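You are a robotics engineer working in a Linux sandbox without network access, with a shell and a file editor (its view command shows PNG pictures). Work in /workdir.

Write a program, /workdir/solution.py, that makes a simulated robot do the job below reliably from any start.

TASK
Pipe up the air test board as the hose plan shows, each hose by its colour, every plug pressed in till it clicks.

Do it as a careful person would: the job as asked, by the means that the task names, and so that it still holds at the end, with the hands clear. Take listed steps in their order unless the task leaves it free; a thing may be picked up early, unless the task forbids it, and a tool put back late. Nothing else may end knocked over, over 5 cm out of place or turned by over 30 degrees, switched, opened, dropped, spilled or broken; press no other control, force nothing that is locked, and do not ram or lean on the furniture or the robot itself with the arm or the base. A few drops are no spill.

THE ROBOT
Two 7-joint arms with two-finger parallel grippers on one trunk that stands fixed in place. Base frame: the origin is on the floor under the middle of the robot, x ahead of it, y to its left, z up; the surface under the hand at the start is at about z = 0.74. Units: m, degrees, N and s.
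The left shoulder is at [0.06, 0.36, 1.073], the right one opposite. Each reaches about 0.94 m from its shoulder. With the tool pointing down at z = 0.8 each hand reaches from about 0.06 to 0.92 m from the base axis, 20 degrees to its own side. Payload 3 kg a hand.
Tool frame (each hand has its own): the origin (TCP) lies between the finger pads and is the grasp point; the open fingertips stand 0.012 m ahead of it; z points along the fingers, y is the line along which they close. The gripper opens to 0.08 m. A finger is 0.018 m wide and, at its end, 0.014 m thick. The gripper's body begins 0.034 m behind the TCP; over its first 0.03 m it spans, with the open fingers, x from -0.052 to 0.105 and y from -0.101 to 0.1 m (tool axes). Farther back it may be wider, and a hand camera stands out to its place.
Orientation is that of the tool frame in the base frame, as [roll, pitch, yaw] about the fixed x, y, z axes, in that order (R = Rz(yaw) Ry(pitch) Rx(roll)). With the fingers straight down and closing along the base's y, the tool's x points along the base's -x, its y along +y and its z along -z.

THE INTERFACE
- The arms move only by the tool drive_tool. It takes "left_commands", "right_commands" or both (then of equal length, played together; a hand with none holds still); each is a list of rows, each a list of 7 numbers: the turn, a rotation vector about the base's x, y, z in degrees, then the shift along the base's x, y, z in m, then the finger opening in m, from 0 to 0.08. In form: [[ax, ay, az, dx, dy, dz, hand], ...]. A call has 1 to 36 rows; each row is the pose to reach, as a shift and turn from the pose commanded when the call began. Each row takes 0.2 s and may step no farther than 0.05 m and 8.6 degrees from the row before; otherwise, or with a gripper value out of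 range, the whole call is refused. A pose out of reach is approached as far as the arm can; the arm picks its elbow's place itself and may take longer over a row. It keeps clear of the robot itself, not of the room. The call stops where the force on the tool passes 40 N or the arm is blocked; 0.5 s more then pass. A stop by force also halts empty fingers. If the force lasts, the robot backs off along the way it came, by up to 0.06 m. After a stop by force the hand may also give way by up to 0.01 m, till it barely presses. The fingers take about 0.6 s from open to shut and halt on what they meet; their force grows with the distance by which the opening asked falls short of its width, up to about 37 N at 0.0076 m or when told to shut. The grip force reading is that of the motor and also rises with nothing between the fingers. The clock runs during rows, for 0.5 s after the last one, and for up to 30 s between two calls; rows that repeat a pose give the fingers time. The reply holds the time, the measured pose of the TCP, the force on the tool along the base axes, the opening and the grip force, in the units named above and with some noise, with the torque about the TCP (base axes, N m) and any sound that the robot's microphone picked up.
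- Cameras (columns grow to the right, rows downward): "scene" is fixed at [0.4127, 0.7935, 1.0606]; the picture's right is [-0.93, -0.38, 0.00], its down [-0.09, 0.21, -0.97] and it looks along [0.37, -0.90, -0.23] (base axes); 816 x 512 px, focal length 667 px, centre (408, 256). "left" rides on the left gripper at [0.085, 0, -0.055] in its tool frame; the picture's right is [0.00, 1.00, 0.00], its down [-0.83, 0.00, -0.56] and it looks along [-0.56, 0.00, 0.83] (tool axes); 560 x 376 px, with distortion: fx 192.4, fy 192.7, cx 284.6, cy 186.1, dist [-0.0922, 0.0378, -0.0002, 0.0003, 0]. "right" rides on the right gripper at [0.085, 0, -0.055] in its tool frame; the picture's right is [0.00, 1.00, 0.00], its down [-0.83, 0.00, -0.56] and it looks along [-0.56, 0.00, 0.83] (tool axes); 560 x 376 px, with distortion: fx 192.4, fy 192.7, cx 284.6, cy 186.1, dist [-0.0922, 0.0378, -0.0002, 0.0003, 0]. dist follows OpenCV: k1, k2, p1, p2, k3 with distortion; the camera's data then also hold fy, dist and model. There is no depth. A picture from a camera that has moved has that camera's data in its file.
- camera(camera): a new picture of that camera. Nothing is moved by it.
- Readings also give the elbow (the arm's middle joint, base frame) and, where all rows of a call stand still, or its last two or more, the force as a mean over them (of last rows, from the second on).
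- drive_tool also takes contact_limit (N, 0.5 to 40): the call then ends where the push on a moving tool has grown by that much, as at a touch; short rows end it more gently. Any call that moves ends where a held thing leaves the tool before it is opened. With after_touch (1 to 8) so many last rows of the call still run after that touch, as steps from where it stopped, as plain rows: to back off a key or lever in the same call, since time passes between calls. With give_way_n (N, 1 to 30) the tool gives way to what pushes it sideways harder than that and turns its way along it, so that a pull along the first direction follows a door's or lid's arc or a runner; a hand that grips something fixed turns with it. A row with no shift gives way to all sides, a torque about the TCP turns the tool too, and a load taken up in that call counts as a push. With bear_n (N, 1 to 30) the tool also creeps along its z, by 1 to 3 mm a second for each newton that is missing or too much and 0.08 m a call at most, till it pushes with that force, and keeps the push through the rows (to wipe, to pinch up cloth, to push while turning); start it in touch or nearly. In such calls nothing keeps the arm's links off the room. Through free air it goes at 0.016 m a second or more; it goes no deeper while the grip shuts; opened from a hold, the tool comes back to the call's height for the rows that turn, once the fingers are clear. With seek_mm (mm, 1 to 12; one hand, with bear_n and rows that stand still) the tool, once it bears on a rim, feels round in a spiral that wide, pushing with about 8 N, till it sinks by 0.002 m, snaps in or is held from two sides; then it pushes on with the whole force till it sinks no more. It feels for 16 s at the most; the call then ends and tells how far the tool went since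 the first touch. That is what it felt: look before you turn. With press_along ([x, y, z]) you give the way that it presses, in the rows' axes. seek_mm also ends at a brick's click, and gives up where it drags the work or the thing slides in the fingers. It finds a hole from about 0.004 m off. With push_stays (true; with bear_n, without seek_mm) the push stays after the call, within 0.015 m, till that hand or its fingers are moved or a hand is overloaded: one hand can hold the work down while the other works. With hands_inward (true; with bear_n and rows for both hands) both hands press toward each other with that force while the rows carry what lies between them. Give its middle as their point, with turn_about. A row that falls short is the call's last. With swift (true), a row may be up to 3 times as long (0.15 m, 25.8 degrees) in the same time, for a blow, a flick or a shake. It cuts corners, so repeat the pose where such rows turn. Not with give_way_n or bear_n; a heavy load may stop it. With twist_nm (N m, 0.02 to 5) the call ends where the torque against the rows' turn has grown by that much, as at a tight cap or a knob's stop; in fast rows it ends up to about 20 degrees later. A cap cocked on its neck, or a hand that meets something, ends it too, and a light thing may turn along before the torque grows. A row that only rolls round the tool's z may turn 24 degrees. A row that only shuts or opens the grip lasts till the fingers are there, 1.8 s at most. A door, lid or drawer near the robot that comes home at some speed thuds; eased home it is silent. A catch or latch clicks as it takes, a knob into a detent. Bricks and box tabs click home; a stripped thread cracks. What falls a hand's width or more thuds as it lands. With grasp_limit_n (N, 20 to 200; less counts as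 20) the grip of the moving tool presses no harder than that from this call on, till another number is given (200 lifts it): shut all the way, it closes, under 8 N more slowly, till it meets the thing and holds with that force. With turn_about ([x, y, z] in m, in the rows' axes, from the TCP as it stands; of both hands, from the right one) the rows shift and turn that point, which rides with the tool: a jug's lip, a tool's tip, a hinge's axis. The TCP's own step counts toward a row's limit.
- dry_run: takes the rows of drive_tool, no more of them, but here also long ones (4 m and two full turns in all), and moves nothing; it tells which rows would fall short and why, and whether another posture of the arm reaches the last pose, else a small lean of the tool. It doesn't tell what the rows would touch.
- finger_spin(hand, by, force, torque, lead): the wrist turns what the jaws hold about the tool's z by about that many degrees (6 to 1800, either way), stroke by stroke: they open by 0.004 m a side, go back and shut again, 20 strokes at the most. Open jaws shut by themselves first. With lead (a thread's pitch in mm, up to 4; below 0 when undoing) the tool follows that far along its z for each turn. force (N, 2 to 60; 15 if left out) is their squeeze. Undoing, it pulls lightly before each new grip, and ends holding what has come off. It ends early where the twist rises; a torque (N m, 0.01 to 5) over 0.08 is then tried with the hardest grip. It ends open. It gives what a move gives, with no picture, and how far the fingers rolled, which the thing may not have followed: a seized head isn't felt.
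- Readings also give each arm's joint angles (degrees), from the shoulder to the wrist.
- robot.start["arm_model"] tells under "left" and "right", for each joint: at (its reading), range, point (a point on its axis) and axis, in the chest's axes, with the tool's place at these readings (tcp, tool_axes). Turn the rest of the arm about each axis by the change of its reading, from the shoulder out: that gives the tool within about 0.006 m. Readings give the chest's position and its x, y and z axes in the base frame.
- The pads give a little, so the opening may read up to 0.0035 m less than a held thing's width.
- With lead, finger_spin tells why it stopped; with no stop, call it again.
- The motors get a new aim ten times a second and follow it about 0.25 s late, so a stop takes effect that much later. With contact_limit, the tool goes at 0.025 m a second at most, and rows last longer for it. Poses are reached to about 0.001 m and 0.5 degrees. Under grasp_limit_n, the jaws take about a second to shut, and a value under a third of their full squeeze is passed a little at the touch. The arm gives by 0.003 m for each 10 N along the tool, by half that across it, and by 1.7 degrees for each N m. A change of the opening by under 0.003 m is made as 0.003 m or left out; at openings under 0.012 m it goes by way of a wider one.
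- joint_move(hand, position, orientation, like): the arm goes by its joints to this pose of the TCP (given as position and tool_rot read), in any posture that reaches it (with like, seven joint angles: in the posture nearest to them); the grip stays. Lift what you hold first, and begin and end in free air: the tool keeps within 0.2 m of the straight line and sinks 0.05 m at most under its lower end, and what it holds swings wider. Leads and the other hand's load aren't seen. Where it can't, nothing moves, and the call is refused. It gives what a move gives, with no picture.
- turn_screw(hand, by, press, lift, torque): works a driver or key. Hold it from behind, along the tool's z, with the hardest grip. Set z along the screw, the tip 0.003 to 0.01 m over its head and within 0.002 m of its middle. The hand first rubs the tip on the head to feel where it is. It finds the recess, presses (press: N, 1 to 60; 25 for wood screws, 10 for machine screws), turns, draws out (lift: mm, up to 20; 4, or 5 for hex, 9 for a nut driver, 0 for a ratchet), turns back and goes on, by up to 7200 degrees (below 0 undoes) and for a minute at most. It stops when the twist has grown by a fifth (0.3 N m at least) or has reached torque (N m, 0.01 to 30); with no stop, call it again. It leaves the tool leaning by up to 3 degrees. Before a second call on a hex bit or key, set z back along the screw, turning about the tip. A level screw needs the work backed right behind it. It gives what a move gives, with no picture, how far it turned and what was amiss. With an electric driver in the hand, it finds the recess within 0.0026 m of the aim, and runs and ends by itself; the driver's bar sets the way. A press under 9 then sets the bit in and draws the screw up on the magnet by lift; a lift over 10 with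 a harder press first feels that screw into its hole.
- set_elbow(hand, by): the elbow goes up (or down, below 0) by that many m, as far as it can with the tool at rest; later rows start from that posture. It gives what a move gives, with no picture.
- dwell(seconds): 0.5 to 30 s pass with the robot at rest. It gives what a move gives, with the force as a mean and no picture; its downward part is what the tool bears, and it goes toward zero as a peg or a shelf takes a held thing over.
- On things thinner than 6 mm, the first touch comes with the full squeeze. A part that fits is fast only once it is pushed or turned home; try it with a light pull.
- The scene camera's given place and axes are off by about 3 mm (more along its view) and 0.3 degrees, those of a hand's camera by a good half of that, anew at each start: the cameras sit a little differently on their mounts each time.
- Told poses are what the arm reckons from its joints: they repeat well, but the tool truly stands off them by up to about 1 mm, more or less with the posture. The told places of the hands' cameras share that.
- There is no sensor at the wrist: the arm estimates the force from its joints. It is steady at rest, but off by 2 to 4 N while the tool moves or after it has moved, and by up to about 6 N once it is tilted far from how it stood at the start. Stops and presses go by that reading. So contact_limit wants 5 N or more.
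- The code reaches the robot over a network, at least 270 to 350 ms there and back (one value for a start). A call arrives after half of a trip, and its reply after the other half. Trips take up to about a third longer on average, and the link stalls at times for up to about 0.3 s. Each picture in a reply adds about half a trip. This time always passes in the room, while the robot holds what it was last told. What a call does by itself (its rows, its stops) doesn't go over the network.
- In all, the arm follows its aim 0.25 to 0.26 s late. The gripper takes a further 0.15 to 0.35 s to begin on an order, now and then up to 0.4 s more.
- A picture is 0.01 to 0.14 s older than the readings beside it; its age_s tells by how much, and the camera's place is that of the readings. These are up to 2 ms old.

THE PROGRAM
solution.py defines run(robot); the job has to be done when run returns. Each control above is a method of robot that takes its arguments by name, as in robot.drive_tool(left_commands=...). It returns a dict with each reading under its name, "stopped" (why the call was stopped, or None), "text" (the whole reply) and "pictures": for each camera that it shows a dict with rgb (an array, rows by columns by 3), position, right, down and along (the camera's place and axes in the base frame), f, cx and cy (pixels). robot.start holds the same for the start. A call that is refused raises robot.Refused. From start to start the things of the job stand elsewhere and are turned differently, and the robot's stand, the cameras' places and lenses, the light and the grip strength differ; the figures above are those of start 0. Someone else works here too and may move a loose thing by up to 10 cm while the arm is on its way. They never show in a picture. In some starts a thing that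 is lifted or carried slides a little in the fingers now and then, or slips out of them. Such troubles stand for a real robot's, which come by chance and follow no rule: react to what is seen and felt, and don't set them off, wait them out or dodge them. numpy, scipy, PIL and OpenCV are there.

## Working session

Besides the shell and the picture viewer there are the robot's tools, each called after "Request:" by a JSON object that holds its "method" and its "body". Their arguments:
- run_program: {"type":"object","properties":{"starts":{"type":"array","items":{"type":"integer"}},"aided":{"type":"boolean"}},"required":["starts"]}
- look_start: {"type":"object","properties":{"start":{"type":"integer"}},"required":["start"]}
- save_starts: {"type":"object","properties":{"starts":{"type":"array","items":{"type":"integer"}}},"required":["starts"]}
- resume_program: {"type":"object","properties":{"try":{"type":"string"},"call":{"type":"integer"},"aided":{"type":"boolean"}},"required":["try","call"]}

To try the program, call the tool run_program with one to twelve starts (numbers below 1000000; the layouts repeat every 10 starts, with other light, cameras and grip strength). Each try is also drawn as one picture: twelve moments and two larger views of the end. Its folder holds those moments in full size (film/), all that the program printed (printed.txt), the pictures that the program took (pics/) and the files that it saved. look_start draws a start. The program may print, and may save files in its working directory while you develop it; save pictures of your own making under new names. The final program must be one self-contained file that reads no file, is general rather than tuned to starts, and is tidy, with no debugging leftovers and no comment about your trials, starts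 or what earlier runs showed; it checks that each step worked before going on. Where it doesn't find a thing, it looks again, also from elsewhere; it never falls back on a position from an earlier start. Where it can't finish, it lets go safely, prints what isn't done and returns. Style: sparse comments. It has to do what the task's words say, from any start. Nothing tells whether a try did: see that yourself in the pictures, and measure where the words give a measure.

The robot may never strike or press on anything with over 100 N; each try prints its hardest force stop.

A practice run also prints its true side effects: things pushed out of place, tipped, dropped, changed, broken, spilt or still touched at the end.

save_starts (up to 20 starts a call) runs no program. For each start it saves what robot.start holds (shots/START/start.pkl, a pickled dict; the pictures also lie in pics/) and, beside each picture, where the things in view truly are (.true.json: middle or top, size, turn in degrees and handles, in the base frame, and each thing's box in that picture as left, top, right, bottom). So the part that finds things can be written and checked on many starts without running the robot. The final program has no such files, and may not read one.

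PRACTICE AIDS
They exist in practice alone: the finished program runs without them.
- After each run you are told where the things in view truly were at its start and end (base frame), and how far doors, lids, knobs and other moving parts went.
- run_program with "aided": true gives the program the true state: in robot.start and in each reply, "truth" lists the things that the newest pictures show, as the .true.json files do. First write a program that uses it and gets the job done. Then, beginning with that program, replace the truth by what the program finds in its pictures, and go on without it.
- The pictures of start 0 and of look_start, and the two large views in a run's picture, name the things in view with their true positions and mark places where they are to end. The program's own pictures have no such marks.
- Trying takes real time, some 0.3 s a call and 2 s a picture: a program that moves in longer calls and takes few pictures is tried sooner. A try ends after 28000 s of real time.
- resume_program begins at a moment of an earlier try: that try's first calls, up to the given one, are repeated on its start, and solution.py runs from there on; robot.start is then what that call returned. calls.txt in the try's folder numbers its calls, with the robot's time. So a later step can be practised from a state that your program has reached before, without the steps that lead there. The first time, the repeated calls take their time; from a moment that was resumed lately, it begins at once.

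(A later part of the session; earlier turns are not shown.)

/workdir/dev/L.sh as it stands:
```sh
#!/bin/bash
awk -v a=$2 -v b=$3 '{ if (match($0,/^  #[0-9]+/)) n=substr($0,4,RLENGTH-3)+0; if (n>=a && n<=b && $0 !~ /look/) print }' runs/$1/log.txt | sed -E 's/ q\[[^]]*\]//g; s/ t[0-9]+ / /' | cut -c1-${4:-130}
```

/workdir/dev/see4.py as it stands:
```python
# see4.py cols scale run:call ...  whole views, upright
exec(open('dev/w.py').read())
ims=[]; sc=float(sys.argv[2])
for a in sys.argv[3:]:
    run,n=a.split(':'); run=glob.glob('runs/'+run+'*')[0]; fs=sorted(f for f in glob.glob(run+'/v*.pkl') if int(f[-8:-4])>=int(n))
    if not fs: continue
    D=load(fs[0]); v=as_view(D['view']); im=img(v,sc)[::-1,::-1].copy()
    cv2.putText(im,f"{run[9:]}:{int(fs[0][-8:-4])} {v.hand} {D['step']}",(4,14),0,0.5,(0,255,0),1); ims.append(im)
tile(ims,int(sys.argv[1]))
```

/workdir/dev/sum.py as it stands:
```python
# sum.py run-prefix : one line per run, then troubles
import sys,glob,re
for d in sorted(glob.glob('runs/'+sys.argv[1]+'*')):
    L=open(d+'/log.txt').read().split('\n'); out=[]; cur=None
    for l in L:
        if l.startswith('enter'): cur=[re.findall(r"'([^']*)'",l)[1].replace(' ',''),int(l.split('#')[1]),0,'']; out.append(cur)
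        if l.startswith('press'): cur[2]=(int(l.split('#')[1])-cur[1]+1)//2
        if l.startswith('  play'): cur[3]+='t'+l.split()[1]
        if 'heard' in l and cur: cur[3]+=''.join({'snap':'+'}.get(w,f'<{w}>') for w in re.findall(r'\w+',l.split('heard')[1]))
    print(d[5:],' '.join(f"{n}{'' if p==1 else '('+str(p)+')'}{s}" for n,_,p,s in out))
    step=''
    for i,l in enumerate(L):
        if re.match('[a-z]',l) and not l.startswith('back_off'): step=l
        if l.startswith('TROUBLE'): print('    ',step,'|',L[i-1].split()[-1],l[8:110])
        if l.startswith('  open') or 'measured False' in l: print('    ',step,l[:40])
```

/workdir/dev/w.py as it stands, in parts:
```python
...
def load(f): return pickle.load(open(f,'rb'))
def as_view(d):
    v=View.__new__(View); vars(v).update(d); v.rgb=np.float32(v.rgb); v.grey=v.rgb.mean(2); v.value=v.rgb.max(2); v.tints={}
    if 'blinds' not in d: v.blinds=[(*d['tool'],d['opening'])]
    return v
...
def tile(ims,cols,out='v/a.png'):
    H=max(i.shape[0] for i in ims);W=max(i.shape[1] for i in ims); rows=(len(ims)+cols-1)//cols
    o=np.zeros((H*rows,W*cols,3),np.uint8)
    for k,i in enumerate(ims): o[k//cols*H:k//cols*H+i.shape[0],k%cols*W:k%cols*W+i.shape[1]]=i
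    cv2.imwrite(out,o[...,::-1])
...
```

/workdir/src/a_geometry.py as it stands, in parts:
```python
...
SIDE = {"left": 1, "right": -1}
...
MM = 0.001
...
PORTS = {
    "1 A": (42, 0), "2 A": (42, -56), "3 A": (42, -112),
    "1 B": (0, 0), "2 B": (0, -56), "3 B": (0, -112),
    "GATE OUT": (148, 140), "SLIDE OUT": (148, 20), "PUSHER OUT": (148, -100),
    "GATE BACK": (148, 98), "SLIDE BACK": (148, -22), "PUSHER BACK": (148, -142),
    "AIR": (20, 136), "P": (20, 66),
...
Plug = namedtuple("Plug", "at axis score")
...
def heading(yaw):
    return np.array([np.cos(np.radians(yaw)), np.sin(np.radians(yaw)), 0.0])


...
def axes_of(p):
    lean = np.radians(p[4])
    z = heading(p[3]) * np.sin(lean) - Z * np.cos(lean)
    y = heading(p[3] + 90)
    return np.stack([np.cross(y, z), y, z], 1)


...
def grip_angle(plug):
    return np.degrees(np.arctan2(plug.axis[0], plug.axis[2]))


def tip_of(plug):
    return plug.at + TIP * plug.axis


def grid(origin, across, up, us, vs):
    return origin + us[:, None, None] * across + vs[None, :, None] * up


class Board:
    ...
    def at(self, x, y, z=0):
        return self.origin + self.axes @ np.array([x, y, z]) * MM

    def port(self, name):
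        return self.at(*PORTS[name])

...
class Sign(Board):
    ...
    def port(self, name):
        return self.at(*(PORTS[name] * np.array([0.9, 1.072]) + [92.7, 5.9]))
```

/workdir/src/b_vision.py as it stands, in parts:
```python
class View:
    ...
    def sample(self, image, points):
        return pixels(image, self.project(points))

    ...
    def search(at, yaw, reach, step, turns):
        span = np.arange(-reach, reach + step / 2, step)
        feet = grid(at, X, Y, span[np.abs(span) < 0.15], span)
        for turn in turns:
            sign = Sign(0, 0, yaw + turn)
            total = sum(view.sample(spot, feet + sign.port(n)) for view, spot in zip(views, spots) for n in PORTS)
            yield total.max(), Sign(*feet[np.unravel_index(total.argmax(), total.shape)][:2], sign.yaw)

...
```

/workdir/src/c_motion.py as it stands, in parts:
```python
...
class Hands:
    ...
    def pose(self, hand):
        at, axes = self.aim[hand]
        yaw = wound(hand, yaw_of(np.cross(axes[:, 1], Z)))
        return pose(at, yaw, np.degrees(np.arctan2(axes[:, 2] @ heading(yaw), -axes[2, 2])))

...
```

Request:
{"method": "run_program", "body": {"starts": [23,26,27,28]}}

```text
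start 23: the program ran to its end; ended at 850 s after 284 calls; force stops 0; side effects: ab yellow6 b is still touched; ab yellow6 is still touched; picture: runs/021_start23/film.png
truly, at the start (base frame, m): blue air hose middle [0.69, 0.296, 0.743]; blue hose plug middle [0.664, 0.198, 0.747], turned -4.0 degrees; blue hose plug middle [0.702, 0.196, 0.747], turned 175.0 degrees; blue air hose middle [0.719, -0.393, 0.743]; blue hose plug middle [0.701, -0.287, 0.747], turned 3.0 degrees; blue hose plug middle [0.739, -0.3, 0.747], turned -176.0 degrees; blue air hose middle [0.823, -0.433, 0.746]; blue hose plug middle [0.809, -0.336, 0.747], turned -168.0 degrees; blue hose plug middle [0.846, -0.336, 0.748], turned -177.0 degrees; yellow air hose middle [0.632, -0.423, 0.743]; yellow hose plug middle [0.616, -0.323, 0.747], turned 173.0 degrees; yellow hose plug middle [0.654, -0.324, 0.747], turned 176.0 degrees; yellow air hose middle [0.768, 0.303, 0.743]; yellow hose plug middle [0.757, 0.202, 0.747], turned 7.0 degrees; yellow hose plug middle [0.795, 0.205, 0.747], turned -176.0 degrees; yellow air hose middle [0.852, 0.295, 0.743]
truly, at the end (base frame, m): blue air hose middle [0.746, -0.173, 0.824]; blue hose plug middle [0.812, -0.154, 0.808], turned -63.0 degrees; blue hose plug middle [0.706, -0.11, 0.808], turned 179.0 degrees; blue air hose middle [0.796, -0.011, 0.83]; blue hose plug middle [0.706, -0.054, 0.808], turned 9.0 degrees; blue hose plug middle [0.812, 0.086, 0.808], turned -85.0 degrees; blue air hose middle [0.764, -0.091, 0.824]; blue hose plug middle [0.706, -0.166, 0.808], turned 18.0 degrees; blue hose plug middle [0.812, -0.034, 0.808], turned -147.0 degrees; yellow air hose middle [0.722, 0.025, 0.843];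 yellow hose plug middle [0.812, 0.044, 0.808], turned -64.0 degrees; yellow hose plug middle [0.664, -0.054, 0.808], turned 7.0 degrees; yellow air hose middle [0.767, -0.113, 0.839]; yellow hose plug middle [0.664, -0.11, 0.808], turned 176.0 degrees; yellow hose plug middle [0.812, -0.196, 0.808], turned -104.0 degrees; yellow air hose middle [0.639, -0.332, 1.121]
the hands would meet; trying again
the left hand fell short; trying again
the left hand fell short; trying again
the left hand fell short; trying again
the left hand missed its plug; trying again
limit

start 26: the program ran to its end; ended at 1143 s after 381 calls; force stops 1, the hardest at 49 N; side effects: none; picture: runs/021_start26/film.png
truly, at the start (base frame, m): blue air hose middle [0.703, 0.381, 0.743]; blue hose plug middle [0.677, 0.283, 0.747], turned -4.0 degrees; blue hose plug middle [0.714, 0.28, 0.747], turned 175.0 degrees; blue air hose middle [0.688, -0.356, 0.743]; blue hose plug middle [0.662, -0.257, 0.747], turned 4.0 degrees; blue hose plug middle [0.7, -0.255, 0.747], turned -177.0 degrees; blue air hose middle [0.832, -0.399, 0.743]; blue hose plug middle [0.779, -0.312, 0.747], turned 21.0 degrees; blue hose plug middle [0.815, -0.299, 0.747], turned -160.0 degrees; yellow air hose middle [0.545, -0.331, 0.743]; yellow hose plug middle [0.574, -0.234, 0.747], turned -28.0 degrees; yellow hose plug middle [0.608, -0.251, 0.747], turned -27.0 degrees; yellow air hose middle [0.774, 0.334, 0.743]; yellow hose plug middle [0.751, 0.235, 0.747], turned -1.0 degrees; yellow hose plug middle [0.789, 0.233, 0.747], turned 176.0 degrees; yellow air hose middle [0.833, 0.359, 0.743]
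truly, at the end (base frame, m): blue air hose middle [0.748, -0.112, 0.811]; blue hose plug middle [0.812, -0.104, 0.808], turned -62.0 degrees; blue hose plug middle [0.706, -0.06, 0.808], turned 178.0 degrees; blue air hose middle [0.741, 0.085, 0.819]; blue hose plug middle [0.812, 0.136, 0.808], turned -109.0 degrees; blue hose plug middle [0.706, -0.004, 0.808], turned 15.0 degrees; blue air hose middle [0.792, -0.074, 0.814]; blue hose plug middle [0.706, -0.116, 0.808], turned 10.0 degrees; blue hose plug middle [0.812, 0.016, 0.808], turned -90.0 degrees; yellow air hose middle [0.731, -0.083, 0.825]; yellow hose plug middle [0.664, -0.06, 0.808], turned 47.0 degrees; yellow hose plug middle [0.812, -0.146, 0.808], turned 22.0 degrees; yellow air hose middle [0.772, 0.016, 0.835]; yellow hose plug middle [0.812, 0.094, 0.808], turned -159.0 degrees; yellow hose plug middle [0.664, -0.004, 0.808], turned -109.0 degrees; yellow air hose middle [0.73, -0.037, 0.868]
stopped in row 4 (right hand): the force on the tool changed by as much as was asked; the commanded pose now lies on the

start 27: the program ran to its end; ended at 1084 s after 373 calls; force stops 1, the hardest at 40 N; side effects: ab yellow2 a is still touched; ab yellow2 is still touched; picture: runs/021_start27/film.png
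truly, at the start (base frame, m): blue air hose middle [0.67, 0.375, 0.743]; blue hose plug middle [0.667, 0.274, 0.747], turned 10.0 degrees; blue hose plug middle [0.705, 0.281, 0.747], turned -171.0 degrees; blue air hose middle [0.673, -0.294, 0.745]; blue hose plug middle [0.699, -0.197, 0.747], turned 153.0 degrees; blue hose plug middle [0.735, -0.211, 0.747], turned 155.0 degrees; blue air hose middle [0.811, -0.295, 0.743]; blue hose plug middle [0.828, -0.195, 0.747], turned -20.0 degrees; blue hose plug middle [0.864, -0.208, 0.747], turned 159.0 degrees; yellow air hose middle [0.665, -0.315, 0.745]; yellow hose plug middle [0.595, -0.245, 0.747], turned 32.0 degrees; yellow hose plug middle [0.621, -0.223, 0.747], turned 18.0 degrees; yellow air hose middle [0.775, 0.417, 0.743]; yellow hose plug middle [0.759, 0.317, 0.747], turned 4.0 degrees; yellow hose plug middle [0.797, 0.318, 0.747], turned -179.0 degrees; yellow air hose middle [0.869, 0.391, 0.743]
truly, at the end (base frame, m): blue air hose middle [0.749, 0.139, 0.823]; blue hose plug middle [0.706, 0.046, 0.808], turned -86.0 degrees; blue hose plug middle [0.812, 0.186, 0.808], turned 150.0 degrees; blue air hose middle [0.739, 0.028, 0.851]; blue hose plug middle [0.812, 0.066, 0.808], turned -99.0 degrees; blue hose plug middle [0.706, -0.066, 0.808], turned 27.0 degrees; blue air hose middle [0.796, 0.008, 0.841]; blue hose plug middle [0.812, -0.054, 0.808], turned 38.0 degrees; blue hose plug middle [0.706, -0.01, 0.808], turned -64.0 degrees; yellow air hose middle [0.691, 0.283, 1.097]; yellow hose plug middle [0.656, 0.308, 1.185], turned -100.0 degrees; yellow hose plug middle [0.682, 0.282, 0.934], turned -165.0 degrees; yellow air hose middle [0.768, 0.064, 0.851]; yellow hose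 plug middle [0.812, 0.144, 0.808], turned -161.0 degrees; yellow hose plug middle [0.664, 0.046, 0.808], turned -109.0 degrees; yellow air hose middle [0.77, -0.013, 0.856]
the plug did not click into GATE BACK; trying again
stopped in row 6 (left hand): the force on the tool passed its limit at 40 N (the readings are from after the stop); the
the left hand missed its plug; trying again
the plug did not click into SLIDE BACK; trying again
the right hand missed its plug; trying again
limit

start 28: the program ran to its end; ended at 1013 s after 343 calls; force stops 0; side effects: none; picture: runs/021_start28/film.png
truly, at the start (base frame, m): blue air hose middle [0.723, 0.229, 0.743]; blue hose plug middle [0.677, 0.14, 0.747], turned 161.0 degrees; blue hose plug middle [0.712, 0.128, 0.747], turned 162.0 degrees; blue air hose middle [0.706, -0.492, 0.743]; blue hose plug middle [0.705, -0.391, 0.747], turned -10.0 degrees; blue hose plug middle [0.743, -0.398, 0.747], turned 169.0 degrees; blue air hose middle [0.787, -0.463, 0.743]; blue hose plug middle [0.812, -0.365, 0.747], turned -25.0 degrees; blue hose plug middle [0.847, -0.381, 0.747], turned 154.0 degrees; yellow air hose middle [0.6, -0.447, 0.743]; yellow hose plug middle [0.617, -0.348, 0.747], turned 154.0 degrees; yellow hose plug middle [0.653, -0.361, 0.747], turned 157.0 degrees; yellow air hose middle [0.791, 0.223, 0.743]; yellow hose plug middle [0.76, 0.126, 0.747], turned -5.0 degrees; yellow hose plug middle [0.798, 0.123, 0.747], turned 173.0 degrees; yellow air hose middle [0.852, 0.238, 0.743]
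truly, at the end (base frame, m): blue air hose middle [0.747, -0.223, 0.824]; blue hose plug middle [0.812, -0.204, 0.808], turned -61.0 degrees; blue hose plug middle [0.706, -0.16, 0.808], turned 170.0 degrees; blue air hose middle [0.796, -0.064, 0.832]; blue hose plug middle [0.706, -0.104, 0.808], turned 11.0 degrees; blue hose plug middle [0.812, 0.036, 0.808], turned -86.0 degrees; blue air hose middle [0.788, -0.17, 0.827]; blue hose plug middle [0.812, -0.084, 0.808], turned -1.0 degrees; blue hose plug middle [0.706, -0.216, 0.808], turned -66.0 degrees; yellow air hose middle [0.754, -0.069, 0.844]; yellow hose plug middle [0.664, -0.104, 0.808], turned -93.0 degrees; yellow hose plug middle [0.812, -0.006, 0.808], turned 23.0 degrees; yellow air hose middle [0.768, -0.167, 0.848]; yellow hose plug middle [0.664, -0.16, 0.808], turned 174.0 degrees; yellow hose plug middle [0.812, -0.246, 0.808], turned -128.0 degrees; yellow air hose middle [0.748, -0.165, 0.886]
```

```bash
cd /workdir; python3 dev/sum.py 021; grep -h "measured" runs/021*/log.txt | grep -E "angle (-?[0-9]\.|1[0-9]|2[0-9]|3[0-5])" | cut -c1-100
```

```text
021_start23 GATEOUT+ 1A(0) 1A+ PUSHEROUT+ 2A+ SLIDEOUT+ 3A+ GATEBACK+ 1B+ PUSHERBACK+ 2B+ SLIDEBACK+<pop>
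     press ['left', 'GATE BACK'] after #163 | #167 the hands would meet
     insert ['left', '3 B'] after #249 | #252 the left hand fell short
     insert ['left', '3 B'] after #254 | #255 the left hand fell short
     insert ['left', '3 B'] after #257 | #258 the left hand fell short
     lay_down [] after #260 | #262 the left hand fell short
     hoist ['right'] after #273 | #284 the left hand missed its plug
021_start26 GATEOUT+ 1A+ PUSHEROUT+ 2A+ SLIDEOUT(0) SLIDEOUT(0) SLIDEOUT+ 3A+ GATEBACK+ 1B+ PUSHERBACK+ 2B+ SLIDEBACK(0) SLIDEBACK(0) SLIDEBACK+<pop><thud> 3B+<pop> PUSHERBACK+ 2B+ AIR+ P+
     insert ['right', 'PUSHER BACK'] after #204   measured False at [-1.  0. 12.] angle 
     press ['right', 'SLIDE BACK'] after #265 | #270 stopped in row 4 (right hand): the force on the tool changed by as much as was asked; the commanded po
     inspect [] after #284   open {'P', '2 B', 'AIR'}
     inspect [] after #326   open {'P', 'AIR'}
     inspect [] after #373   open set()
021_start27 GATEOUT+ 1A+ PUSHEROUT+ 2A+ GATEBACKt0.7 GATEBACK+ 1B+ PUSHERBACK+ 2B+ SLIDEOUT+ 3A+ SLIDEBACKt2.0+<pop><thud> SLIDEBACKt1.3
     press ['left', 'GATE BACK'] after #121 | #135 the plug did not click into GATE BACK
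     insert ['left', 'GATE BACK'] after #145   measured False at [-0.   0.  13.7] ang
     press ['left', 'SLIDE BACK'] after #276 | #288 stopped in row 6 (left hand): the force on the tool passed its limit at 40 N (the readings are from af
     unplug ['SLIDE BACK'] after #291 | #297 the left hand missed its plug
     press ['left', 'SLIDE BACK'] after #323 | #337 the plug did not click into SLIDE BACK
     lay_down [] after #341 | #343 the plug did not click into SLIDE BACK
     inspect [] after #347   open {'AIR', 'P', '3 B'}
     hoist ['left'] after #362 | #373 the right hand missed its plug
021_start28 GATEOUT+ 1A+ PUSHEROUT+ 2A+ SLIDEOUT(0) SLIDEOUT+ 3A+ GATEBACK(0) GATEBACK(0) GATEBACK+ 1B+ PUSHERBACK(0) PUSHERBACK+ 2B+ SLIDEBACK(0) SLIDEBACK+ 3B+ AIR+ P+
     enter ['right', 'GATE BACK'] after #166   measured False at [-5.9  0.7 14.4] ang
     insert ['right', 'PUSHER BACK'] after #217   measured False at [-1.  0. 12.] angle 
     inspect [] after #335   open set()
  measured True at [-6.   0.6 14.7] angle 15.4 side -0.0 tip [ 0.3  0.6 37.3] score 0.81
  measured True at [-7.2  0.8 16.4] angle 20.7 side -0.0 tip [ 1.1  0.8 38.4] score 0.98
  measured True at [-5.9  0.9 14.3] angle 14.7 side -0.0 tip [ 0.   0.9 37. ] score 0.57
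  measured True at [-7.2  0.1 15.2] angle 15.4 side 0.0 tip [-0.9  0.1 37.8] score 0.72
  measured True at [-6.7  0.4 15. ] angle 18.8 side 0.0 tip [ 0.9  0.4 37.3] score 0.85
  measured True at [-5.8  0.4 15. ] angle 23.1 side -0.1 tip [ 3.4  0.3 36.6] score 0.74
  measured True at [-6.8 -0.  16.2] angle 16.2 side 0.0 tip [-0.2 -0.  38.7] score 0.71
  measured True at [-4.2 -0.1 13.4] angle 18.4 side -0.0 tip [ 3.2 -0.1 35.7] score 0.62
  measured True at [-4.1  0.2 13.6] angle 17.8 side 0.0 tip [ 3.1  0.2 36. ] score 0.78
  measured True at [-4.1  0.1 13.5] angle 18.9 side -0.0 tip [ 3.5  0.1 35.7] score 0.69
  measured True at [-7.4 -1.3 16. ] angle 25.1 side 0.0 tip [ 2.6 -1.3 37.3] score 0.85
  measured True at [-6.8 -1.3 16.1] angle 24.3 side -0.0 tip [ 2.8 -1.3 37.5] score 0.62
  measured False at [-0.   0.  13.7] angle 30.0 side 0.0 tip [11.7  0.  34.1] score 1.00
  measured True at [-1.3 -1.   9. ] angle 29.7 side -0.0 tip [10.3 -1.  29.4] score 0.62
  measured True at [-7.  -0.2 16.4] angle 18.3 side 0.0 tip [ 0.4 -0.2 38.8] score 0.64
  measured True at [-3.2 -1.1 14. ] angle 12.5 side 0.0 tip [ 1.9 -1.1 36.9] score 0.59
  measured True at [-6.7 -1.3 16.2] angle 35.2 side 0.0 tip [ 6.8 -1.3 35.4] score 0.62
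  measured True at [-9.3 -1.1 16.6] angle 18.0 side 0.0 tip [-2. -1. 39.] score 0.54
  measured True at [-6.   0.7 15.2] angle 17.5 side -0.1 tip [ 1.   0.6 37.6] score 0.76
  measured True at [-5.5  1.3 14.7] angle 19.0 side 0.0 tip [ 2.2  1.3 37. ] score 0.77
  measured True at [-5.9  0.7 14.4] angle 17.9 side -0.1 tip [ 1.3  0.7 36.8] score 0.53
  measured False at [-5.9  0.7 14.4] angle 17.9 side -0.1 tip [ 1.3  0.7 36.8] score 0.53
  measured True at [-5.6  1.  14.9] angle 18.6 side 0.0 tip [ 1.9  1.  37.1] score 0.71
  measured True at [-5.3  1.1 14.7] angle 19.7 side 0.0 tip [ 2.6  1.1 36.8] score 0.76
  measured True at [-5.5  0.4 13.3] angle 18.6 side -0.0 tip [ 2.   0.3 35.5] score 0.64
  measured True at [-5.2  0.2 13.4] angle 19.8 side -0.0 tip [ 2.7  0.2 35.5] score 0.63
```

```bash
cd /workdir && dev/L.sh 021_start23 163 168 190; dev/L.sh 021_start23 248 256 190;  grep -h "#252\|#255" runs/021_start23/log.txt | cut -c1-400; echo; dev/L.sh 021_start27 116 135 100
```

```text
  #163 gap13 room14 need209 l [800.2  39.4 829.3] y20 l21 F[-4  1  7] w12.9 
press ['left', 'GATE BACK'] after #163
  #164 gap14 room1 need220 l [800.3  39.7 825.1] y20 l22 F[-2  0 22] w12.9 
  #165 gap18 room0 need222 l [800.3  39.6 824.6] y20 l22 F[-2  1 24] w12.9 
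  #166 gap15 room-2 need224 l [800.4  40.1 819. ] y20 l22 F[ 3 -1 15] w12.9  heard: snap
  #167 gap14 room-2 need211 l [800.4  40.7 819.5] y20 l21 F[-1 -1  1] w24.0 
back_off [] after #167
TROUBLE the hands would meet
  #168 gap14 room3 need211 l [800.3  40.7 819.5] y20 l21 F[-1 -1  1] w24.0 
  #248 gap41 room-3 need200 r [804.5 -81.7 820. ] y40 l15 F[0 0 0] w24.0 
  #249 gap28 room11 need200 r [ 737.2 -137.8  963.8] y40 l15 F[ 0  2 -2] w24.0 
insert ['left', '3 B'] after #249
  #250 gap135 room128 need200 r [ 580.3 -459.6 1030.1] y0 l-0 F[0 1 0] w24.0 
  #251 gap135 room128 need200 r [ 579.7 -460.1 1030.1] y0 l-0 F[ 0  1 -1] w24.0 
  #252 gap103 room31 need258 l [722.6 -82.1 938. ] y-30 l30 F[ 0 -1 -1] w12.6  left hand out of reach, approached as far as the arm can: row 9 (row 9: joint 1 at its end (1 is at the shoulde
back_off [] after #252
TROUBLE the left hand fell short
  #253 gap210 room284 need186 r [ 580.  -459.9 1030. ] y0 l-0 F[ 0  1 -1] w24.0 
  #254 gap210 room83 need186 l [722.  -82.8 938.6] y-30 l30 F[-1 -1 -1] w12.6 r [ 579.9 -460.1 1030. ] y0 l-0 F[ 0  1 -1] w24.0 
insert ['left', '3 B'] after #254
  #255 gap103 room31 need258 l [723.2 -81.6 938.6] y-30 l30 F[ 0 -1 -1] w12.6  left hand out of reach, approached as far as the arm can: row 3 (row 3: joint 1 at its end (1 is at the shoulde
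back_off [] after #255
TROUBLE the left hand fell short
  #256 gap211 room284 need186 r [ 579.9 -460.1 1030. ] y0 l-0 F[ 0  1 -1] w24.0 
  #252 t765 gap103 room31 need258 l [722.6 -82.1 938. ] y-30 l30 F[ 0 -1 -1] w12.6 q[ 164  -90   83 -108   67   41]  left hand out of reach, approached as far as the arm can: row 9 (row 9: joint 1 at its end (1 is at the shoulder); short by 0.023 m and 5.0 degrees)
back_off [] after #252
  #255 t769 gap103 room31 need258 l [723.2 -81.6 938.6] y-30 l30 F[ 0 -1 -1] w12.6 q[ 164  -91   83 -107   66   41]  left hand out of reach, approached as far as the arm can: row 3 (row 3: joint 1 at its end (1 is at the shoulder); short by 0.028 m and 7.0 degrees)
back_off [] after #255

  measured True at [-7.4 -1.3 16. ] angle 25.1 side 0.0 tip [ 2.6 -1.3 37.3] score 0.85
  #118 gap18 room24 need205 l [801.  137.4 856.9] y30 l25 F[-1 -1  2] w12.7 r [833.4 -11.9 917.6] y7
  measured True at [-6.8 -1.3 16.1] angle 24.3 side -0.0 tip [ 2.8 -1.3 37.5] score 0.62
enter ['left', 'GATE BACK'] after #120
  #121 gap19 room16 need220 l [801.2 137.5 827.2] y30 l25 F[-4  1 12] w12.7 
press ['left', 'GATE BACK'] after #121
  #122 gap22 room5 need229 l [801.2 138.2 822.1] y30 l25 F[ 0  3 27] w12.6 
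  #123 gap27 room5 need229 l [801.1 138.2 822. ] y30 l25 F[ 0  3 27] w12.6 
  #124 gap24 room5 need232 l [801.2 138.  819.7] y30 l25 F[ 2  2 22] w12.7 
  #125 gap25 room14 need224 l [801.3 138.3 819.9] y30 l25 F[ 5 -4  2] w12.7 
  #126 gap18 room13 need219 l [802.  137.9 819.9] y30 l24 F[-4  5  6] w12.7 
  #127 gap22 room16 need221 l [801.9 138.1 819.8] y30 l25 F[2 1 4] w12.7 
  play 0.7
  #128 gap22 room-3 need222 l [801.8 137.9 819.1] y30 l25 F[-2  0  3] w23.8 
  #129 gap20 room2 need222 l [817.1 147.3 844.4] y30 l25 F[1 3 3] w3.0 
  #130 gap19 room-4 need222 l [817.3 148.  842.2] y30 l25 F[ 6  6 22] w2.9 
  #131 gap24 room-4 need222 l [817.4 148.4 841. ] y30 l25 F[ 4  7 26] w2.9 
  #132 gap24 room-5 need222 l [817.7 149.  839.2] y30 l25 F[ 8  7 30] w2.9 
  #133 gap23 room-7 need222 l [817.9 148.6 838.7] y30 l25 F[ 7  7 30] w2.9 
  #134 gap20 room-4 need222 l [817.8 147.9 837.7] y30 l25 F[0 0 2] w23.8 
  #135 gap20 room20 need222 l [745.  191.1 979.8] y30 l25 F[ 0 -2  0] w23.8 
back_off [] after #135
TROUBLE the plug did not click into GATE BACK
```

```bash
cd /workdir && dev/L.sh 021_start26 105 126 100; echo;  dev/L.sh 021_start28 106 120 100; dev/L.sh 021_start28 160 181 100
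```

```text
  #105 gap185 room109 need0 l [ 629.8 -213.2  924.8] y-50 l47 F[2 0 0] w49.9 
  #107 gap187 room109 need0 l [ 629.7 -213.2  924.7] y-50 l47 F[2 0 0] w49.9 
  #109 gap142 room110 need0 l [ 662.4 -253.   924.8] y-50 l43 F[0 0 0] w35.9 
  #110 gap142 room113 need0 l [ 662.5 -252.9  924.8] y-50 l43 F[0 0 0] w12.9 
insert ['left', 'SLIDE OUT'] after #110
pivot ['left'] after #110
  #111 gap46 room94 need274 l [724.2  61.2 938.3] y-0 l15 F[ 1 -1  0] w12.9 r [ 774.4  -98.7 1010.2]
  #112 gap20 room36 need213 l [724.4  61.9 846.3] y0 l10 F[1 0 1] w12.9 r [774.6 -68.1 918.5] y80 l3
  #113 gap13 room2 need211 l [708.1  61.6 857.4] y-0 l10 F[ 1  0 -2] w12.9 
  #114 gap13 room48 need209 l [803.8  19.9 859.3] y-25 l16 F[1 0 0] w12.9 r [ 831.8 -109.4  918.4] y
  measured True at [-7.2  0.1 15.2] angle 15.4 side 0.0 tip [-0.9  0.1 37.8] score 0.72
enter ['left', 'SLIDE OUT'] after #116
  #117 gap16 room15 need197 l [803.2  19.7 832.3] y-25 l16 F[-2  2  9] w12.9 
  #118 gap19 room21 need193 l [802.1  20.5 844.4] y-25 l15 F[ 2  0 -2] w12.9 
  #119 gap16 room47 need178 l [802.2  20.5 859.1] y-25 l16 F[ 0  0 -2] w12.9 r [ 831.9 -109.3  918.3
  measured True at [-6.7  0.4 15. ] angle 18.8 side 0.0 tip [ 0.9  0.4 37.3] score 0.85
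enter ['left', 'SLIDE OUT'] after #121
  #122 gap17 room13 need197 l [802.8  19.7 831.7] y-25 l19 F[-3  1 11] w12.9 
  #123 gap20 room18 need193 l [801.6  20.2 842.4] y-25 l19 F[ 2 -1 -1] w12.9 
  #124 gap18 room46 need178 l [802.7  20.9 858.6] y-30 l19 F[ 1  0 -3] w12.9 r [ 831.9 -109.3  918.4
  measured True at [-5.8  0.4 15. ] angle 23.1 side -0.1 tip [ 3.4  0.3 36.6] score 0.74
enter ['left', 'SLIDE OUT'] after #126

  #106 gap151 room123 need0 l [ 667.9 -143.1  977.8] y-50 l47 F[ 1 -1  0] w50.1 
  #108 gap186 room84 need0 l [ 630.7 -209.6  924.3] y-50 l47 F[2 1 0] w50.1 
  #110 gap188 room84 need0 l [ 630.6 -209.6  924.3] y-50 l47 F[2 1 0] w50.1 
  #112 gap139 room88 need0 l [ 664.2 -251.8  925. ] y-50 l42 F[0 1 1] w36.0 
  #113 gap139 room95 need0 l [ 664.3 -251.7  924.8] y-50 l42 F[0 0 1] w12.9 
insert ['right', 'SLIDE OUT'] after #113
pivot ['right'] after #113
  #114 gap47 room94 need274 l [ 777.1  121.4 1009.2] y-80 l32 F[0 1 0] w12.9 r [724.3 -38.4 937.4] y
  #115 gap18 room36 need211 l [776.7  91.4 917.9] y-80 l32 F[0 1 0] w12.9 r [724.7 -38.7 846.9] y0 l
  #116 gap13 room3 need210 r [709.2 -39.4 857.7] y0 l10 F[ 1 -1 -1] w12.7 
  #117 gap13 room42 need206 l [833.2  40.  918.3] y-70 l40 F[2 0 1] w12.9 r [804.9 -89.2 858.9] y25 
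  measured True at [-6.   0.7 15.2] angle 17.5 side -0.1 tip [ 1.   0.6 37.6] score 0.76
enter ['right', 'SLIDE OUT'] after #119
  #120 gap17 room12 need196 r [805.3 -89.4 832.5] y25 l18 F[-4 -3 14] w12.7 
  #160 gap137 room84 need0 l [ 678.1 -255.7  935.2] y-50 l47 F[3 2 0] w12.9 
insert ['right', 'GATE BACK'] after #160
pivot ['right'] after #160
  #161 gap47 room94 need271 l [ 776.8  121.7 1009. ] y-80 l32 F[2 0 0] w12.9 r [725.1 -38.8 938.1] y
  #162 gap18 room36 need211 l [776.6  91.8 917.6] y-80 l32 F[2 1 0] w12.9 r [725.  -38.6 847.1] y0 l
  #163 gap13 room3 need210 r [708.9 -37.9 857.8] y-0 l10 F[ 0 -2  0] w13.1 
  #164 gap13 room25 need210 l [833.2 118.3 917.9] y-70 l40 F[ 0  0 -1] w12.7 r [805.8 -12.5 859.7] y
  measured True at [-5.9  0.7 14.4] angle 17.9 side -0.1 tip [ 1.3  0.7 36.8] score 0.53
enter ['right', 'GATE BACK'] after #166
  #167 gap24 room11 need196 r [806.1 -13.2 831.9] y40 l18 F[-3 -5 14] w13.1 
  #168 gap29 room17 need192 r [806.4 -13.4 843.3] y40 l18 F[ 0 -3  1] w13.1 
  #169 gap14 room21 need206 l [833.5 118.2 917.9] y-70 l40 F[2 0 0] w12.7 r [804.   -9.8 858.5] y15 
  measured False at [-5.9  0.7 14.4] angle 17.9 side -0.1 tip [ 1.3  0.7 36.8] score 0.53
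  #172 gap13 room35 need168 l [833.5 118.2 917.9] y-70 l40 F[2 0 0] w12.7 r [804.  -10.  879.2] y15 
  measured True at [-5.6  1.  14.9] angle 18.6 side 0.0 tip [ 1.9  1.  37.1] score 0.71
enter ['right', 'GATE BACK'] after #174
  #175 gap13 room14 need196 r [803.7  -9.6 831.7] y15 l19 F[-3 -4 12] w13.1 
  #176 gap19 room15 need192 r [803.9 -10.2 844. ] y15 l18 F[ 2 -2  0] w13.1 
  #177 gap13 room35 need168 l [833.5 118.3 917.9] y-70 l40 F[2 0 0] w12.7 r [804.2  -9.8 879.2] y15 
  measured True at [-5.3  1.1 14.7] angle 19.7 side 0.0 tip [ 2.6  1.1 36.8] score 0.76
enter ['right', 'GATE BACK'] after #179
  #180 gap13 room16 need197 r [802.7 -10.5 829.4] y15 l20 F[-3 -3  6] w13.1 
press ['right', 'GATE BACK'] after #180
  #181 gap35 room2 need208 r [802.6 -10.5 823.4] y15 l20 F[ 0 -4 21] w13.1 
```

```bash
cd /workdir && cat > dev/pk.py <<'EOF'
exec(open('dev/w.py').read())
import re
R=[]
for d in sorted(sum((glob.glob(f'runs/{p}*') for p in sys.argv[1].split(',')),[])):
    L=open(d+'/log.txt').read().split('\n')
    for i,l in enumerate(L):
        if not l.startswith('enter') or 'True' not in L[i-1]: continue
        hand,name=re.findall(r"'([^']*)'",l); S=load(f"{d}/s{int(l.split('#')[1]):04d}.pkl"); b=Board(*S['board']); p=Plug(*S['held'][hand])
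        def rd(l):
            m=re.search(' '+hand[0]+r' \[(.*?)\] y(\S+) l(\S+) F\[(.*?)\]',l); return m and (pose(np.array(m[1].split(),float)/1000,float(m[2]),float(m[3])),np.array(m[4].split(),float))
        q,F=rd(L[i+1]); F0=next(rd(x) for x in L[i::-1] if rd(x))[1]; B=np.array([heading(q[3]),heading(q[3]+90)*SIDE[hand],Z])
        q[4]=grip_angle(p)+np.clip(q[4]-grip_angle(p),-0.5,0.5)*0+0.3*(F[2]>8)
        e=B@(q[:3]+axes_of(q)@tip_of(p)-b.port(name))*1000; ok=L[i+2].startswith('press')
        kind='piv' if grip_angle(p)<33 else 'far' if PORTS[name][0]>100 else 'near'
        R.append((kind,ok,*e,*(B@(F-F0))))
        if kind!='near' and len(sys.argv)>2: print(d[-2:],f'{name:12}',hand[0],kind,int(ok),f'y{q[3]:.0f} l{q[4]:.0f}',e.round(1),(B@(F-F0)).round(),f'{p.score:.2f}')
for k in ('near','far','piv'):
    for ok in (True,False):
        r=np.array([x[2:] for x in R if x[:2]==(k,ok)])
        if len(r): print(k,ok,len(r),'mean',r.mean(0),'std',r.std(0))
EOF
python3 dev/pk.py 021 v; python3 dev/pk.py 020
```

```text
23 GATE OUT     l far 1 y-25 l43 [ 0.7 -0.1 -4.6] [-3. -1.  8.] 0.94
23 PUSHER OUT   r far 1 y35 l44 [ 0.3 -0.1 -4.5] [ 0. -4.  6.] 0.73
23 SLIDE OUT    r piv 1 y25 l15 [-0.4  0.2 -4.3] [-4.  1.  5.] 0.81
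23 GATE BACK    l piv 1 y20 l21 [-0.1 -0.  -5.3] [-1.  4.  8.] 0.98
23 PUSHER BACK  r far 1 y15 l46 [-0.2 -0.1 -6.9] [-1.  1.  5.] 0.63
23 SLIDE BACK   r piv 1 y40 l15 [-0.1 -0.1 -4.4] [-4. -0.  7.] 0.57
26 GATE OUT     l far 1 y-25 l43 [-0.1  0.3 -4.8] [-0.  1.  8.] 0.92
26 PUSHER OUT   r far 1 y35 l45 [ 0.2 -0.3 -4.3] [-0. -1.  7.] 0.83
26 SLIDE OUT    l piv 0 y-25 l16 [ 1.3 -0.5 -1.8] [-4.  1.  9.] 0.72
26 SLIDE OUT    l piv 0 y-25 l19 [ 1.2 -0.5 -1.7] [-3. -0. 13.] 0.85
26 SLIDE OUT    l piv 1 y-30 l23 [-1.5 -0.4 -4.6] [-3. -1. 11.] 0.74
26 GATE BACK    l piv 1 y20 l16 [ 0.3 -0.2 -4.5] [-4.  1.  5.] 0.71
26 PUSHER BACK  r far 1 y15 l46 [ 0.2 -0.3 -4.5] [ 1. -2.  8.] 0.79
26 SLIDE BACK   r piv 0 y40 l19 [ 1.3  0.8 -0.3] [-3. -1. 12.] 0.62
26 SLIDE BACK   r piv 0 y40 l18 [ 1.   0.4 -1.4] [-3. -1. 13.] 0.78
26 SLIDE BACK   r piv 1 y40 l19 [-1.4 -0.1 -4.1] [-3. -1.  9.] 0.69
26 PUSHER BACK  r far 1 y15 l47 [ 1.3 -0.1 -4.2] [-1.  2.  5.] 0.53
27 GATE OUT     l far 1 y-25 l47 [ 0.4 -0.4 -4.3] [-4. -2. 10.] 0.81
27 PUSHER OUT   r far 1 y35 l44 [ 1.1 -0.4 -4.3] [ 0. -2.  6.] 0.83
27 GATE BACK    l piv 1 y30 l25 [-0.5 -0.3 -5.5] [-2.  3. 10.] 0.62
27 GATE BACK    l piv 1 y10 l30 [ 0.2 -0.1 -4.4] [-4.  1. 12.] 0.62
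27 PUSHER BACK  r far 1 y40 l50 [ 0.2 -0.  -5.2] [1. 1. 8.] 0.84
27 SLIDE OUT    l piv 1 y-15 l19 [ 0.3  0.  -4.4] [-2. -1.  8.] 0.64
27 SLIDE BACK   l piv 1 y40 l13 [-0.6 -0.  -3.7] [-2.  1.  9.] 0.59
27 SLIDE BACK   l piv 1 y30 l18 [-0.  -0.  -4.6] [0. 2. 6.] 0.54
28 GATE OUT     l far 1 y-25 l43 [ 0.8  0.  -4.3] [-0.  1.  6.] 0.84
28 PUSHER OUT   r far 1 y35 l45 [ 1.8 -0.8 -6.7] [-2. -0.  6.] 0.93
28 SLIDE OUT    r piv 0 y25 l18 [ 1.5  0.3 -1.5] [-5. -1. 12.] 0.76
28 SLIDE OUT    r piv 1 y-5 l19 [ 0.3 -0.6 -4.6] [-3.  0.  6.] 0.77
28 GATE BACK    r piv 0 y40 l18 [ 0.7 -0.3 -1.3] [-6. -1. 11.] 0.53
28 GATE BACK    r piv 0 y15 l19 [ 0.3 -0.8 -1.9] [-2.  0. 13.] 0.71
28 GATE BACK    r piv 1 y15 l20 [-1.2 -0.2 -4.1] [-2.  0.  7.] 0.76
28 PUSHER BACK  r far 0 y15 l50 [-0.4 -0.4 -1.7] [-5. -3. 21.] 0.72
28 PUSHER BACK  r far 1 y5 l51 [-0.5 -0.5 -7.2] [-1. -0.  6.] 0.71
28 SLIDE BACK   r piv 0 y40 l19 [ 0.6 -0.5  0.1] [ 0. -4. 14.] 0.64
28 SLIDE BACK   r piv 1 y40 l20 [ 0.1  0.1 -4.6] [ 0.  1. 12.] 0.63
near True 27 mean [ 0.64  0.14 -5.27 -0.21  0.49  6.63] std [0.79 0.41 1.08 2.32 1.23 1.75]
near False 1 mean [-0.5   0.06 -2.06 -5.27  1.1  13.  ] std [0. 0. 0. 0. 0. 0.]
far True 13 mean [ 0.47 -0.22 -5.06 -0.82 -0.57  6.85] std [0.61 0.27 1.06 1.26 1.52 1.41]
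far False 1 mean [-0.45 -0.37 -1.74 -5.28 -3.48 21.  ] std [0. 0. 0. 0. 0. 0.]
piv True 14 mean [-0.32 -0.12 -4.5  -2.25  0.81  8.21] std [0.61 0.19 0.45 1.33 1.45 2.3 ]
piv False 8 mean [ 0.97 -0.14 -1.24 -3.14 -0.92 12.12] std [0.39 0.51 0.67 1.73 1.21 1.45]
near True 43 mean [ 0.62 -0.09 -5.22  0.24  0.87  7.16] std [0.63 0.39 0.97 1.7  1.35 1.68]
far True 11 mean [ 1.18  0.1  -4.54  1.81 -0.37  6.55] std [0.59 0.49 0.37 2.23 1.87 1.44]
far False 1 mean [ 0.8   0.02  0.4   0.26 -0.97 14.  ] std [0. 0. 0. 0. 0. 0.]
piv True 19 mean [ 0.52 -0.13 -4.86 -1.67  0.5   7.53] std [0.66 0.31 0.68 1.93 1.85 1.43]
piv False 7 mean [ 1.3  -0.79 -1.51 -0.81  0.12 10.43] std [1.34 0.86 0.93 3.12 2.27 1.68]
```

```bash
cd /workdir && rm -f v/a.png; python3 dev/see4.py 2 1.1 021_start26:263 021_start26:264 021_start27:119 021_start27:120 021_start27:274 021_start27:275; dev/L.sh 021_start26 265 272 110;  dev/L.sh 021_start27 276 290 100
```

```text
  #265 gap26 room9 need198 r [805.  -32.1 828.7] y40 l19 F[-5  1  8] w13.3 
press ['right', 'SLIDE BACK'] after #265
  #266 gap43 room-1 need210 r [804.9 -31.7 823.2] y40 l20 F[-1  2 21] w13.3 
  #267 gap55 room-1 need212 r [805.  -31.7 822.7] y40 l20 F[ 0  3 24] w13.3 
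  #268 gap53 room-2 need214 r [804.8 -31.6 818.5] y40 l20 F[ 3  5 18] w13.3  heard: snap
  #269 gap44 room-3 need200 r [805.3 -31.7 819. ] y40 l19 F[-1  2  2] w24.2 
  #270 gap34 room12 need200 r [765.7 -62.1 902. ] y40 l21 F[ 0  3 -6] w24.2 stopped in row 4 (right hand): the
back_off [] after #270
TROUBLE stopped in row 4 (right hand): the force on the tool changed by as much as was asked; the commanded po
  #271 gap59 room58 need200 r [765.5 -62.3 901.8] y40 l21 F[ 0  3 -6] w24.2 
  #272 gap59 room58 need200 l [831.6  99.  918.1] y-70 l40 F[1 0 1] w12.9 r [765.5 -62.3 901.8] y40 l21 F[ 0  
  #276 gap19 room15 need217 l [807.3  19.8 830.1] y40 l13 F[-4  1 11] w12.9 
press ['left', 'SLIDE BACK'] after #276
  #277 gap19 room7 need227 l [807.   19.3 827.3] y40 l14 F[-5  4 28] w12.9 
  #278 gap23 room7 need227 l [807.   19.3 827.3] y40 l14 F[-5  4 28] w12.9 
  #279 gap21 room7 need229 l [806.   18.7 824.5] y40 l14 F[-3  2 23] w13.0 
  #280 gap19 room15 need218 l [804.4  19.3 825.1] y40 l13 F[ 8 -6 -1] w13.0 
  #281 gap16 room17 need213 l [806.2  18.2 825.6] y40 l13 F[-9  6  4] w12.9 
  #282 gap17 room17 need215 l [805.9  18.5 825.6] y40 l13 F[ 1 -2  1] w12.9 
  play 2.0
  #283 gap17 room-3 need219 l [805.9  18.5 825.8] y40 l13 F[-1 -1  1] w23.9 
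  #284 gap22 room1 need219 l [815.7  27.3 844.9] y40 l13 F[-1 -2  4] w5.5 
  #285 gap30 room-4 need219 l [816.1  26.5 843.7] y40 l13 F[-5  0 24] w5.5 
  #286 gap30 room-5 need219 l [816.2  26.2 843.4] y40 l13 F[-5  2 28] w5.5 
  #287 gap30 room-5 need219 l [816.5  26.1 843. ] y40 l13 F[-4  2 30] w5.5 
  #288 gap27 room-7 need219 l [814.9  26.6 839. ] y40 l13 F[-2 -1  5] w5.5 stopped in row 6 (left ha
back_off [] after #288
TROUBLE stopped in row 6 (left hand): the force on the tool passed its limit at 40 N (the readings a
  #289 gap29 room2 need219 l [815.1  26.2 837.8] y40 l13 F[ 0 -2  1] w24.4 
  #290 gap29 room25 need244 l [815.9  26.7 876.2] y40 l13 F[0 0 0] w24.4 r [ 832.6 -126.9  955.7] y7
```

View /workdir/v/a.png

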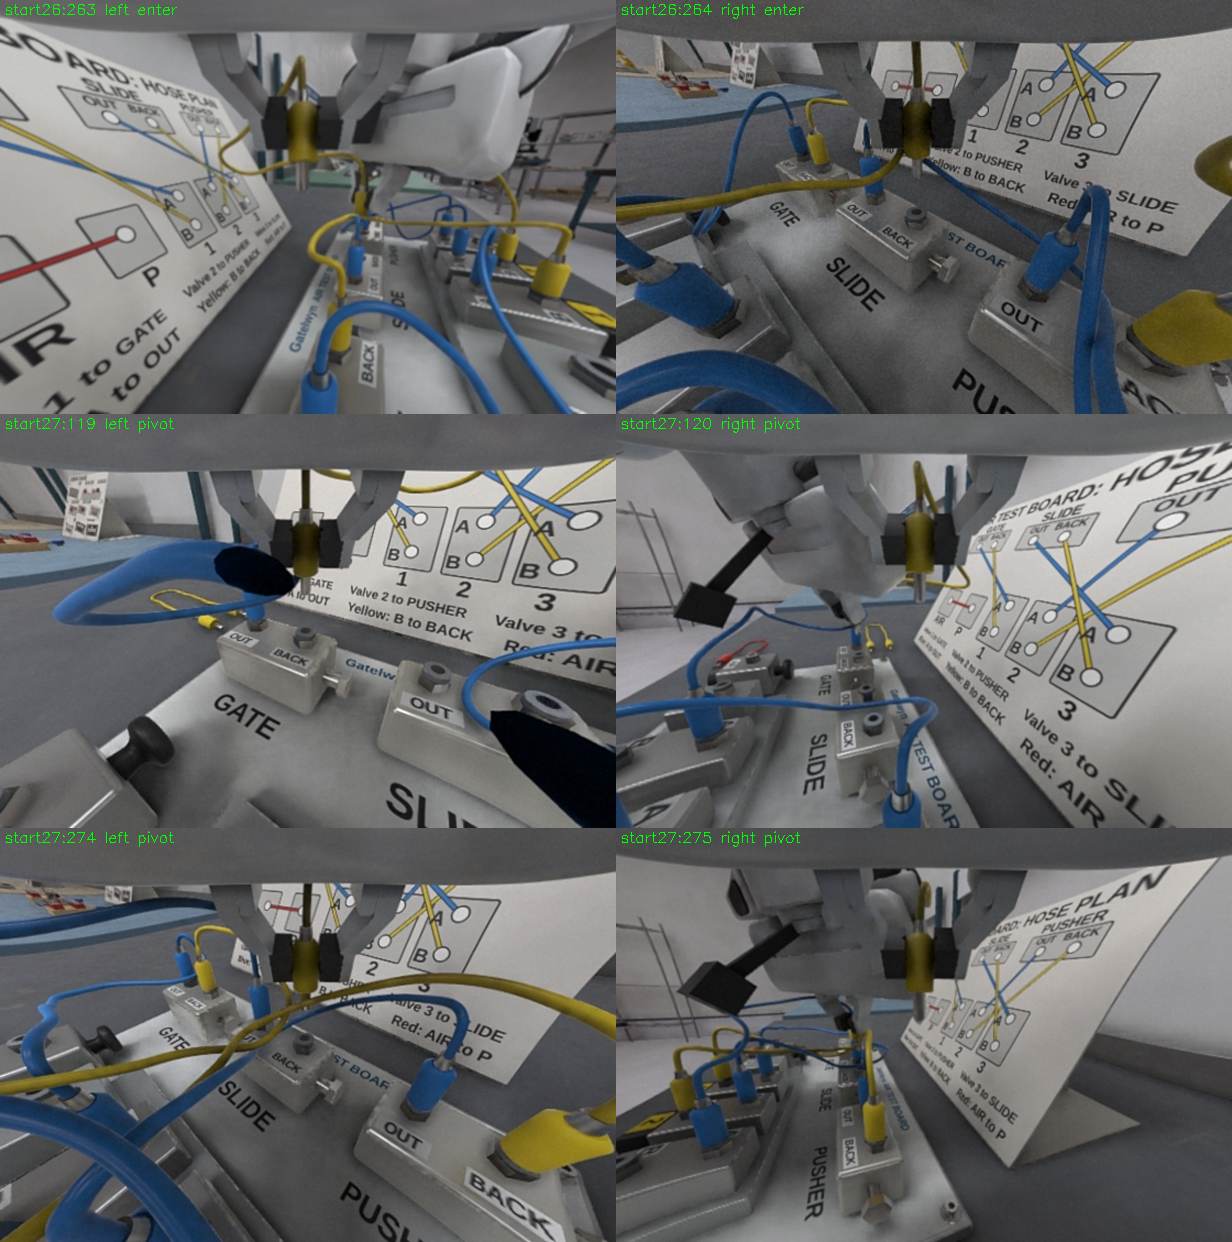

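```bash
cd /workdir && rm -f v/a.png; python3 - <<'EOF'
exec(open('dev/w.py').read())
ims=[]
for run,n in (('021_start28',335),('021_start26',284),('021_start27',347),('020_start11',314)):
    fs=sorted(f for f in glob.glob(f'runs/{run}/v*.pkl') if int(f[-8:-4])>n)[:2]
    for f in fs[1:]:
        D=load(f); v=as_view(D['view']); b=Board(*D['board'])
        G=grid(b.at(0,0,25),-X,-Y,np.arange(-220,60,0.75)*MM,np.arange(-200,230,0.75)*MM)
        im=np.stack([v.sample(np.ascontiguousarray(v.rgb[...,c]),G) for c in range(3)],-1).clip(0,255).astype(np.uint8)
        cv2.putText(im,run[4:],(4,14),0,0.5,(0,255,0),1); ims.append(im)
tile(ims,2)
EOF
cat > dev/dp.py <<'EOF'
exec(open('dev/w.py').read())
import re
for d in sorted(sum((glob.glob(f'runs/{p}*') for p in sys.argv[1].split(',')),[])):
    L=open(d+'/log.txt').read().split('\n'); out=[]
    for i,l in enumerate(L):
        if not l.startswith('press'): continue
        hand,name=re.findall(r"'([^']*)'",l); S=load(f"{d}/s{int(l.split('#')[1]):04d}.pkl"); b=Board(*S['board']); p=Plug(*S['held'][hand]); j=i+1
        while L[j].startswith('  '): j+=1
        k=[n for n,x in enumerate(x for x in L[i+1:j] if x.startswith('  #')) if 'snap' in x]
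        m=re.search(' '+hand[0]+r' \[(.*?)\] y(\S+) l(\S+) F\[(.*?)\]',L[i+1]); q=pose(np.array(m[1].split(),float)/1000,float(m[2]),grip_angle(p)+0.5)
        out.append(f"{'p' if grip_angle(p)<33 else ''}{(b.port(name)-q[:3]-axes_of(q)@tip_of(p))[2]*1000:.1f}/{m[4].split()[2]}/{k[0] if k else 'X'}")
    print(d[-2:],*out)
EOF
python3 dev/dp.py 021,020
```

```text
10 14.6/14/0 9.7/21/1 11.2/22/1 p9.1/21/7 15.0/16/0 p9.0/22/7 14.5/20/0 14.6/18/0 p10.4/18/1 13.9/16/0 p11.0/14/1 14.3/20/0 10.2/18/1 14.0/18/0 p10.5/22/1 13.4/23/0 14.9/16/0
11 14.7/19/0 14.1/15/0 14.4/16/0 p9.7/22/8 14.0/18/0 p9.2/23/9 14.5/19/0 15.2/16/0 13.4/17/0 p10.1/21/8 10.9/20/1 p10.5/22/1 14.0/16/0 14.2/19/0
13 13.7/21/0 10.6/21/1 14.4/17/0 p11.0/22/1 14.8/15/0 p10.9/22/1 14.5/18/0
15 14.6/18/0 10.1/20/1 13.5/14/0 p10.3/20/1 14.1/15/0 p10.3/20/1 14.0/19/0 p14.6/13/0 14.3/15/0 9.7/26/X
16 14.3/17/0 14.3/16/0 14.2/18/0 p7.8/23/X
17 14.2/19/0 14.1/16/0 15.4/15/0 p11.0/21/X p13.5/16/X 14.4/17/0 13.9/17/0 p10.4/23/1 14.6/20/0 p8.5/25/8 p10.8/20/1 14.6/18/0 10.7/25/1 9.0/29/7
18 14.1/19/0 10.1/22/1 14.3/18/0 p10.5/20/1 10.0/25/1
19 14.8/17/0 10.3/25/1 10.6/24/1 p6.5/26/X 14.0/21/0 p21.3/5/X 14.4/20/0 p11.2/19/1 10.5/24/1
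23 10.4/18/1 13.9/17/0 10.7/19/1 9.4/22/2 p9.9/18/1 14.4/15/0 p9.4/22/2 14.6/16/0 13.7/14/0 14.3/16/0 p10.1/20/1
26 10.2/18/1 14.6/18/0 14.2/17/0 14.5/16/0 p9.8/21/1 14.3/18/0 p10.4/20/1 14.2/20/0 10.4/23/1 14.6/20/0 p9.5/21/2 14.1/18/0 14.2/16/0 14.2/19/0 13.8/22/0 14.2/21/0
27 13.9/20/0 14.5/16/0 10.1/22/1 14.8/20/0 p10.6/27/X p10.4/26/1 8.9/28/2 14.7/16/0 14.8/22/0 p10.0/22/1 14.4/17/0 p6.5/28/11 p8.7/25/X
28 10.1/20/1 14.3/20/0 13.5/20/0 9.4/23/2 p14.2/15/0 10.6/21/1 p10.0/21/2 14.6/19/0 14.2/21/0 10.4/24/1 p9.7/24/1 14.3/16/0 13.6/20/0 15.7/21/0
```

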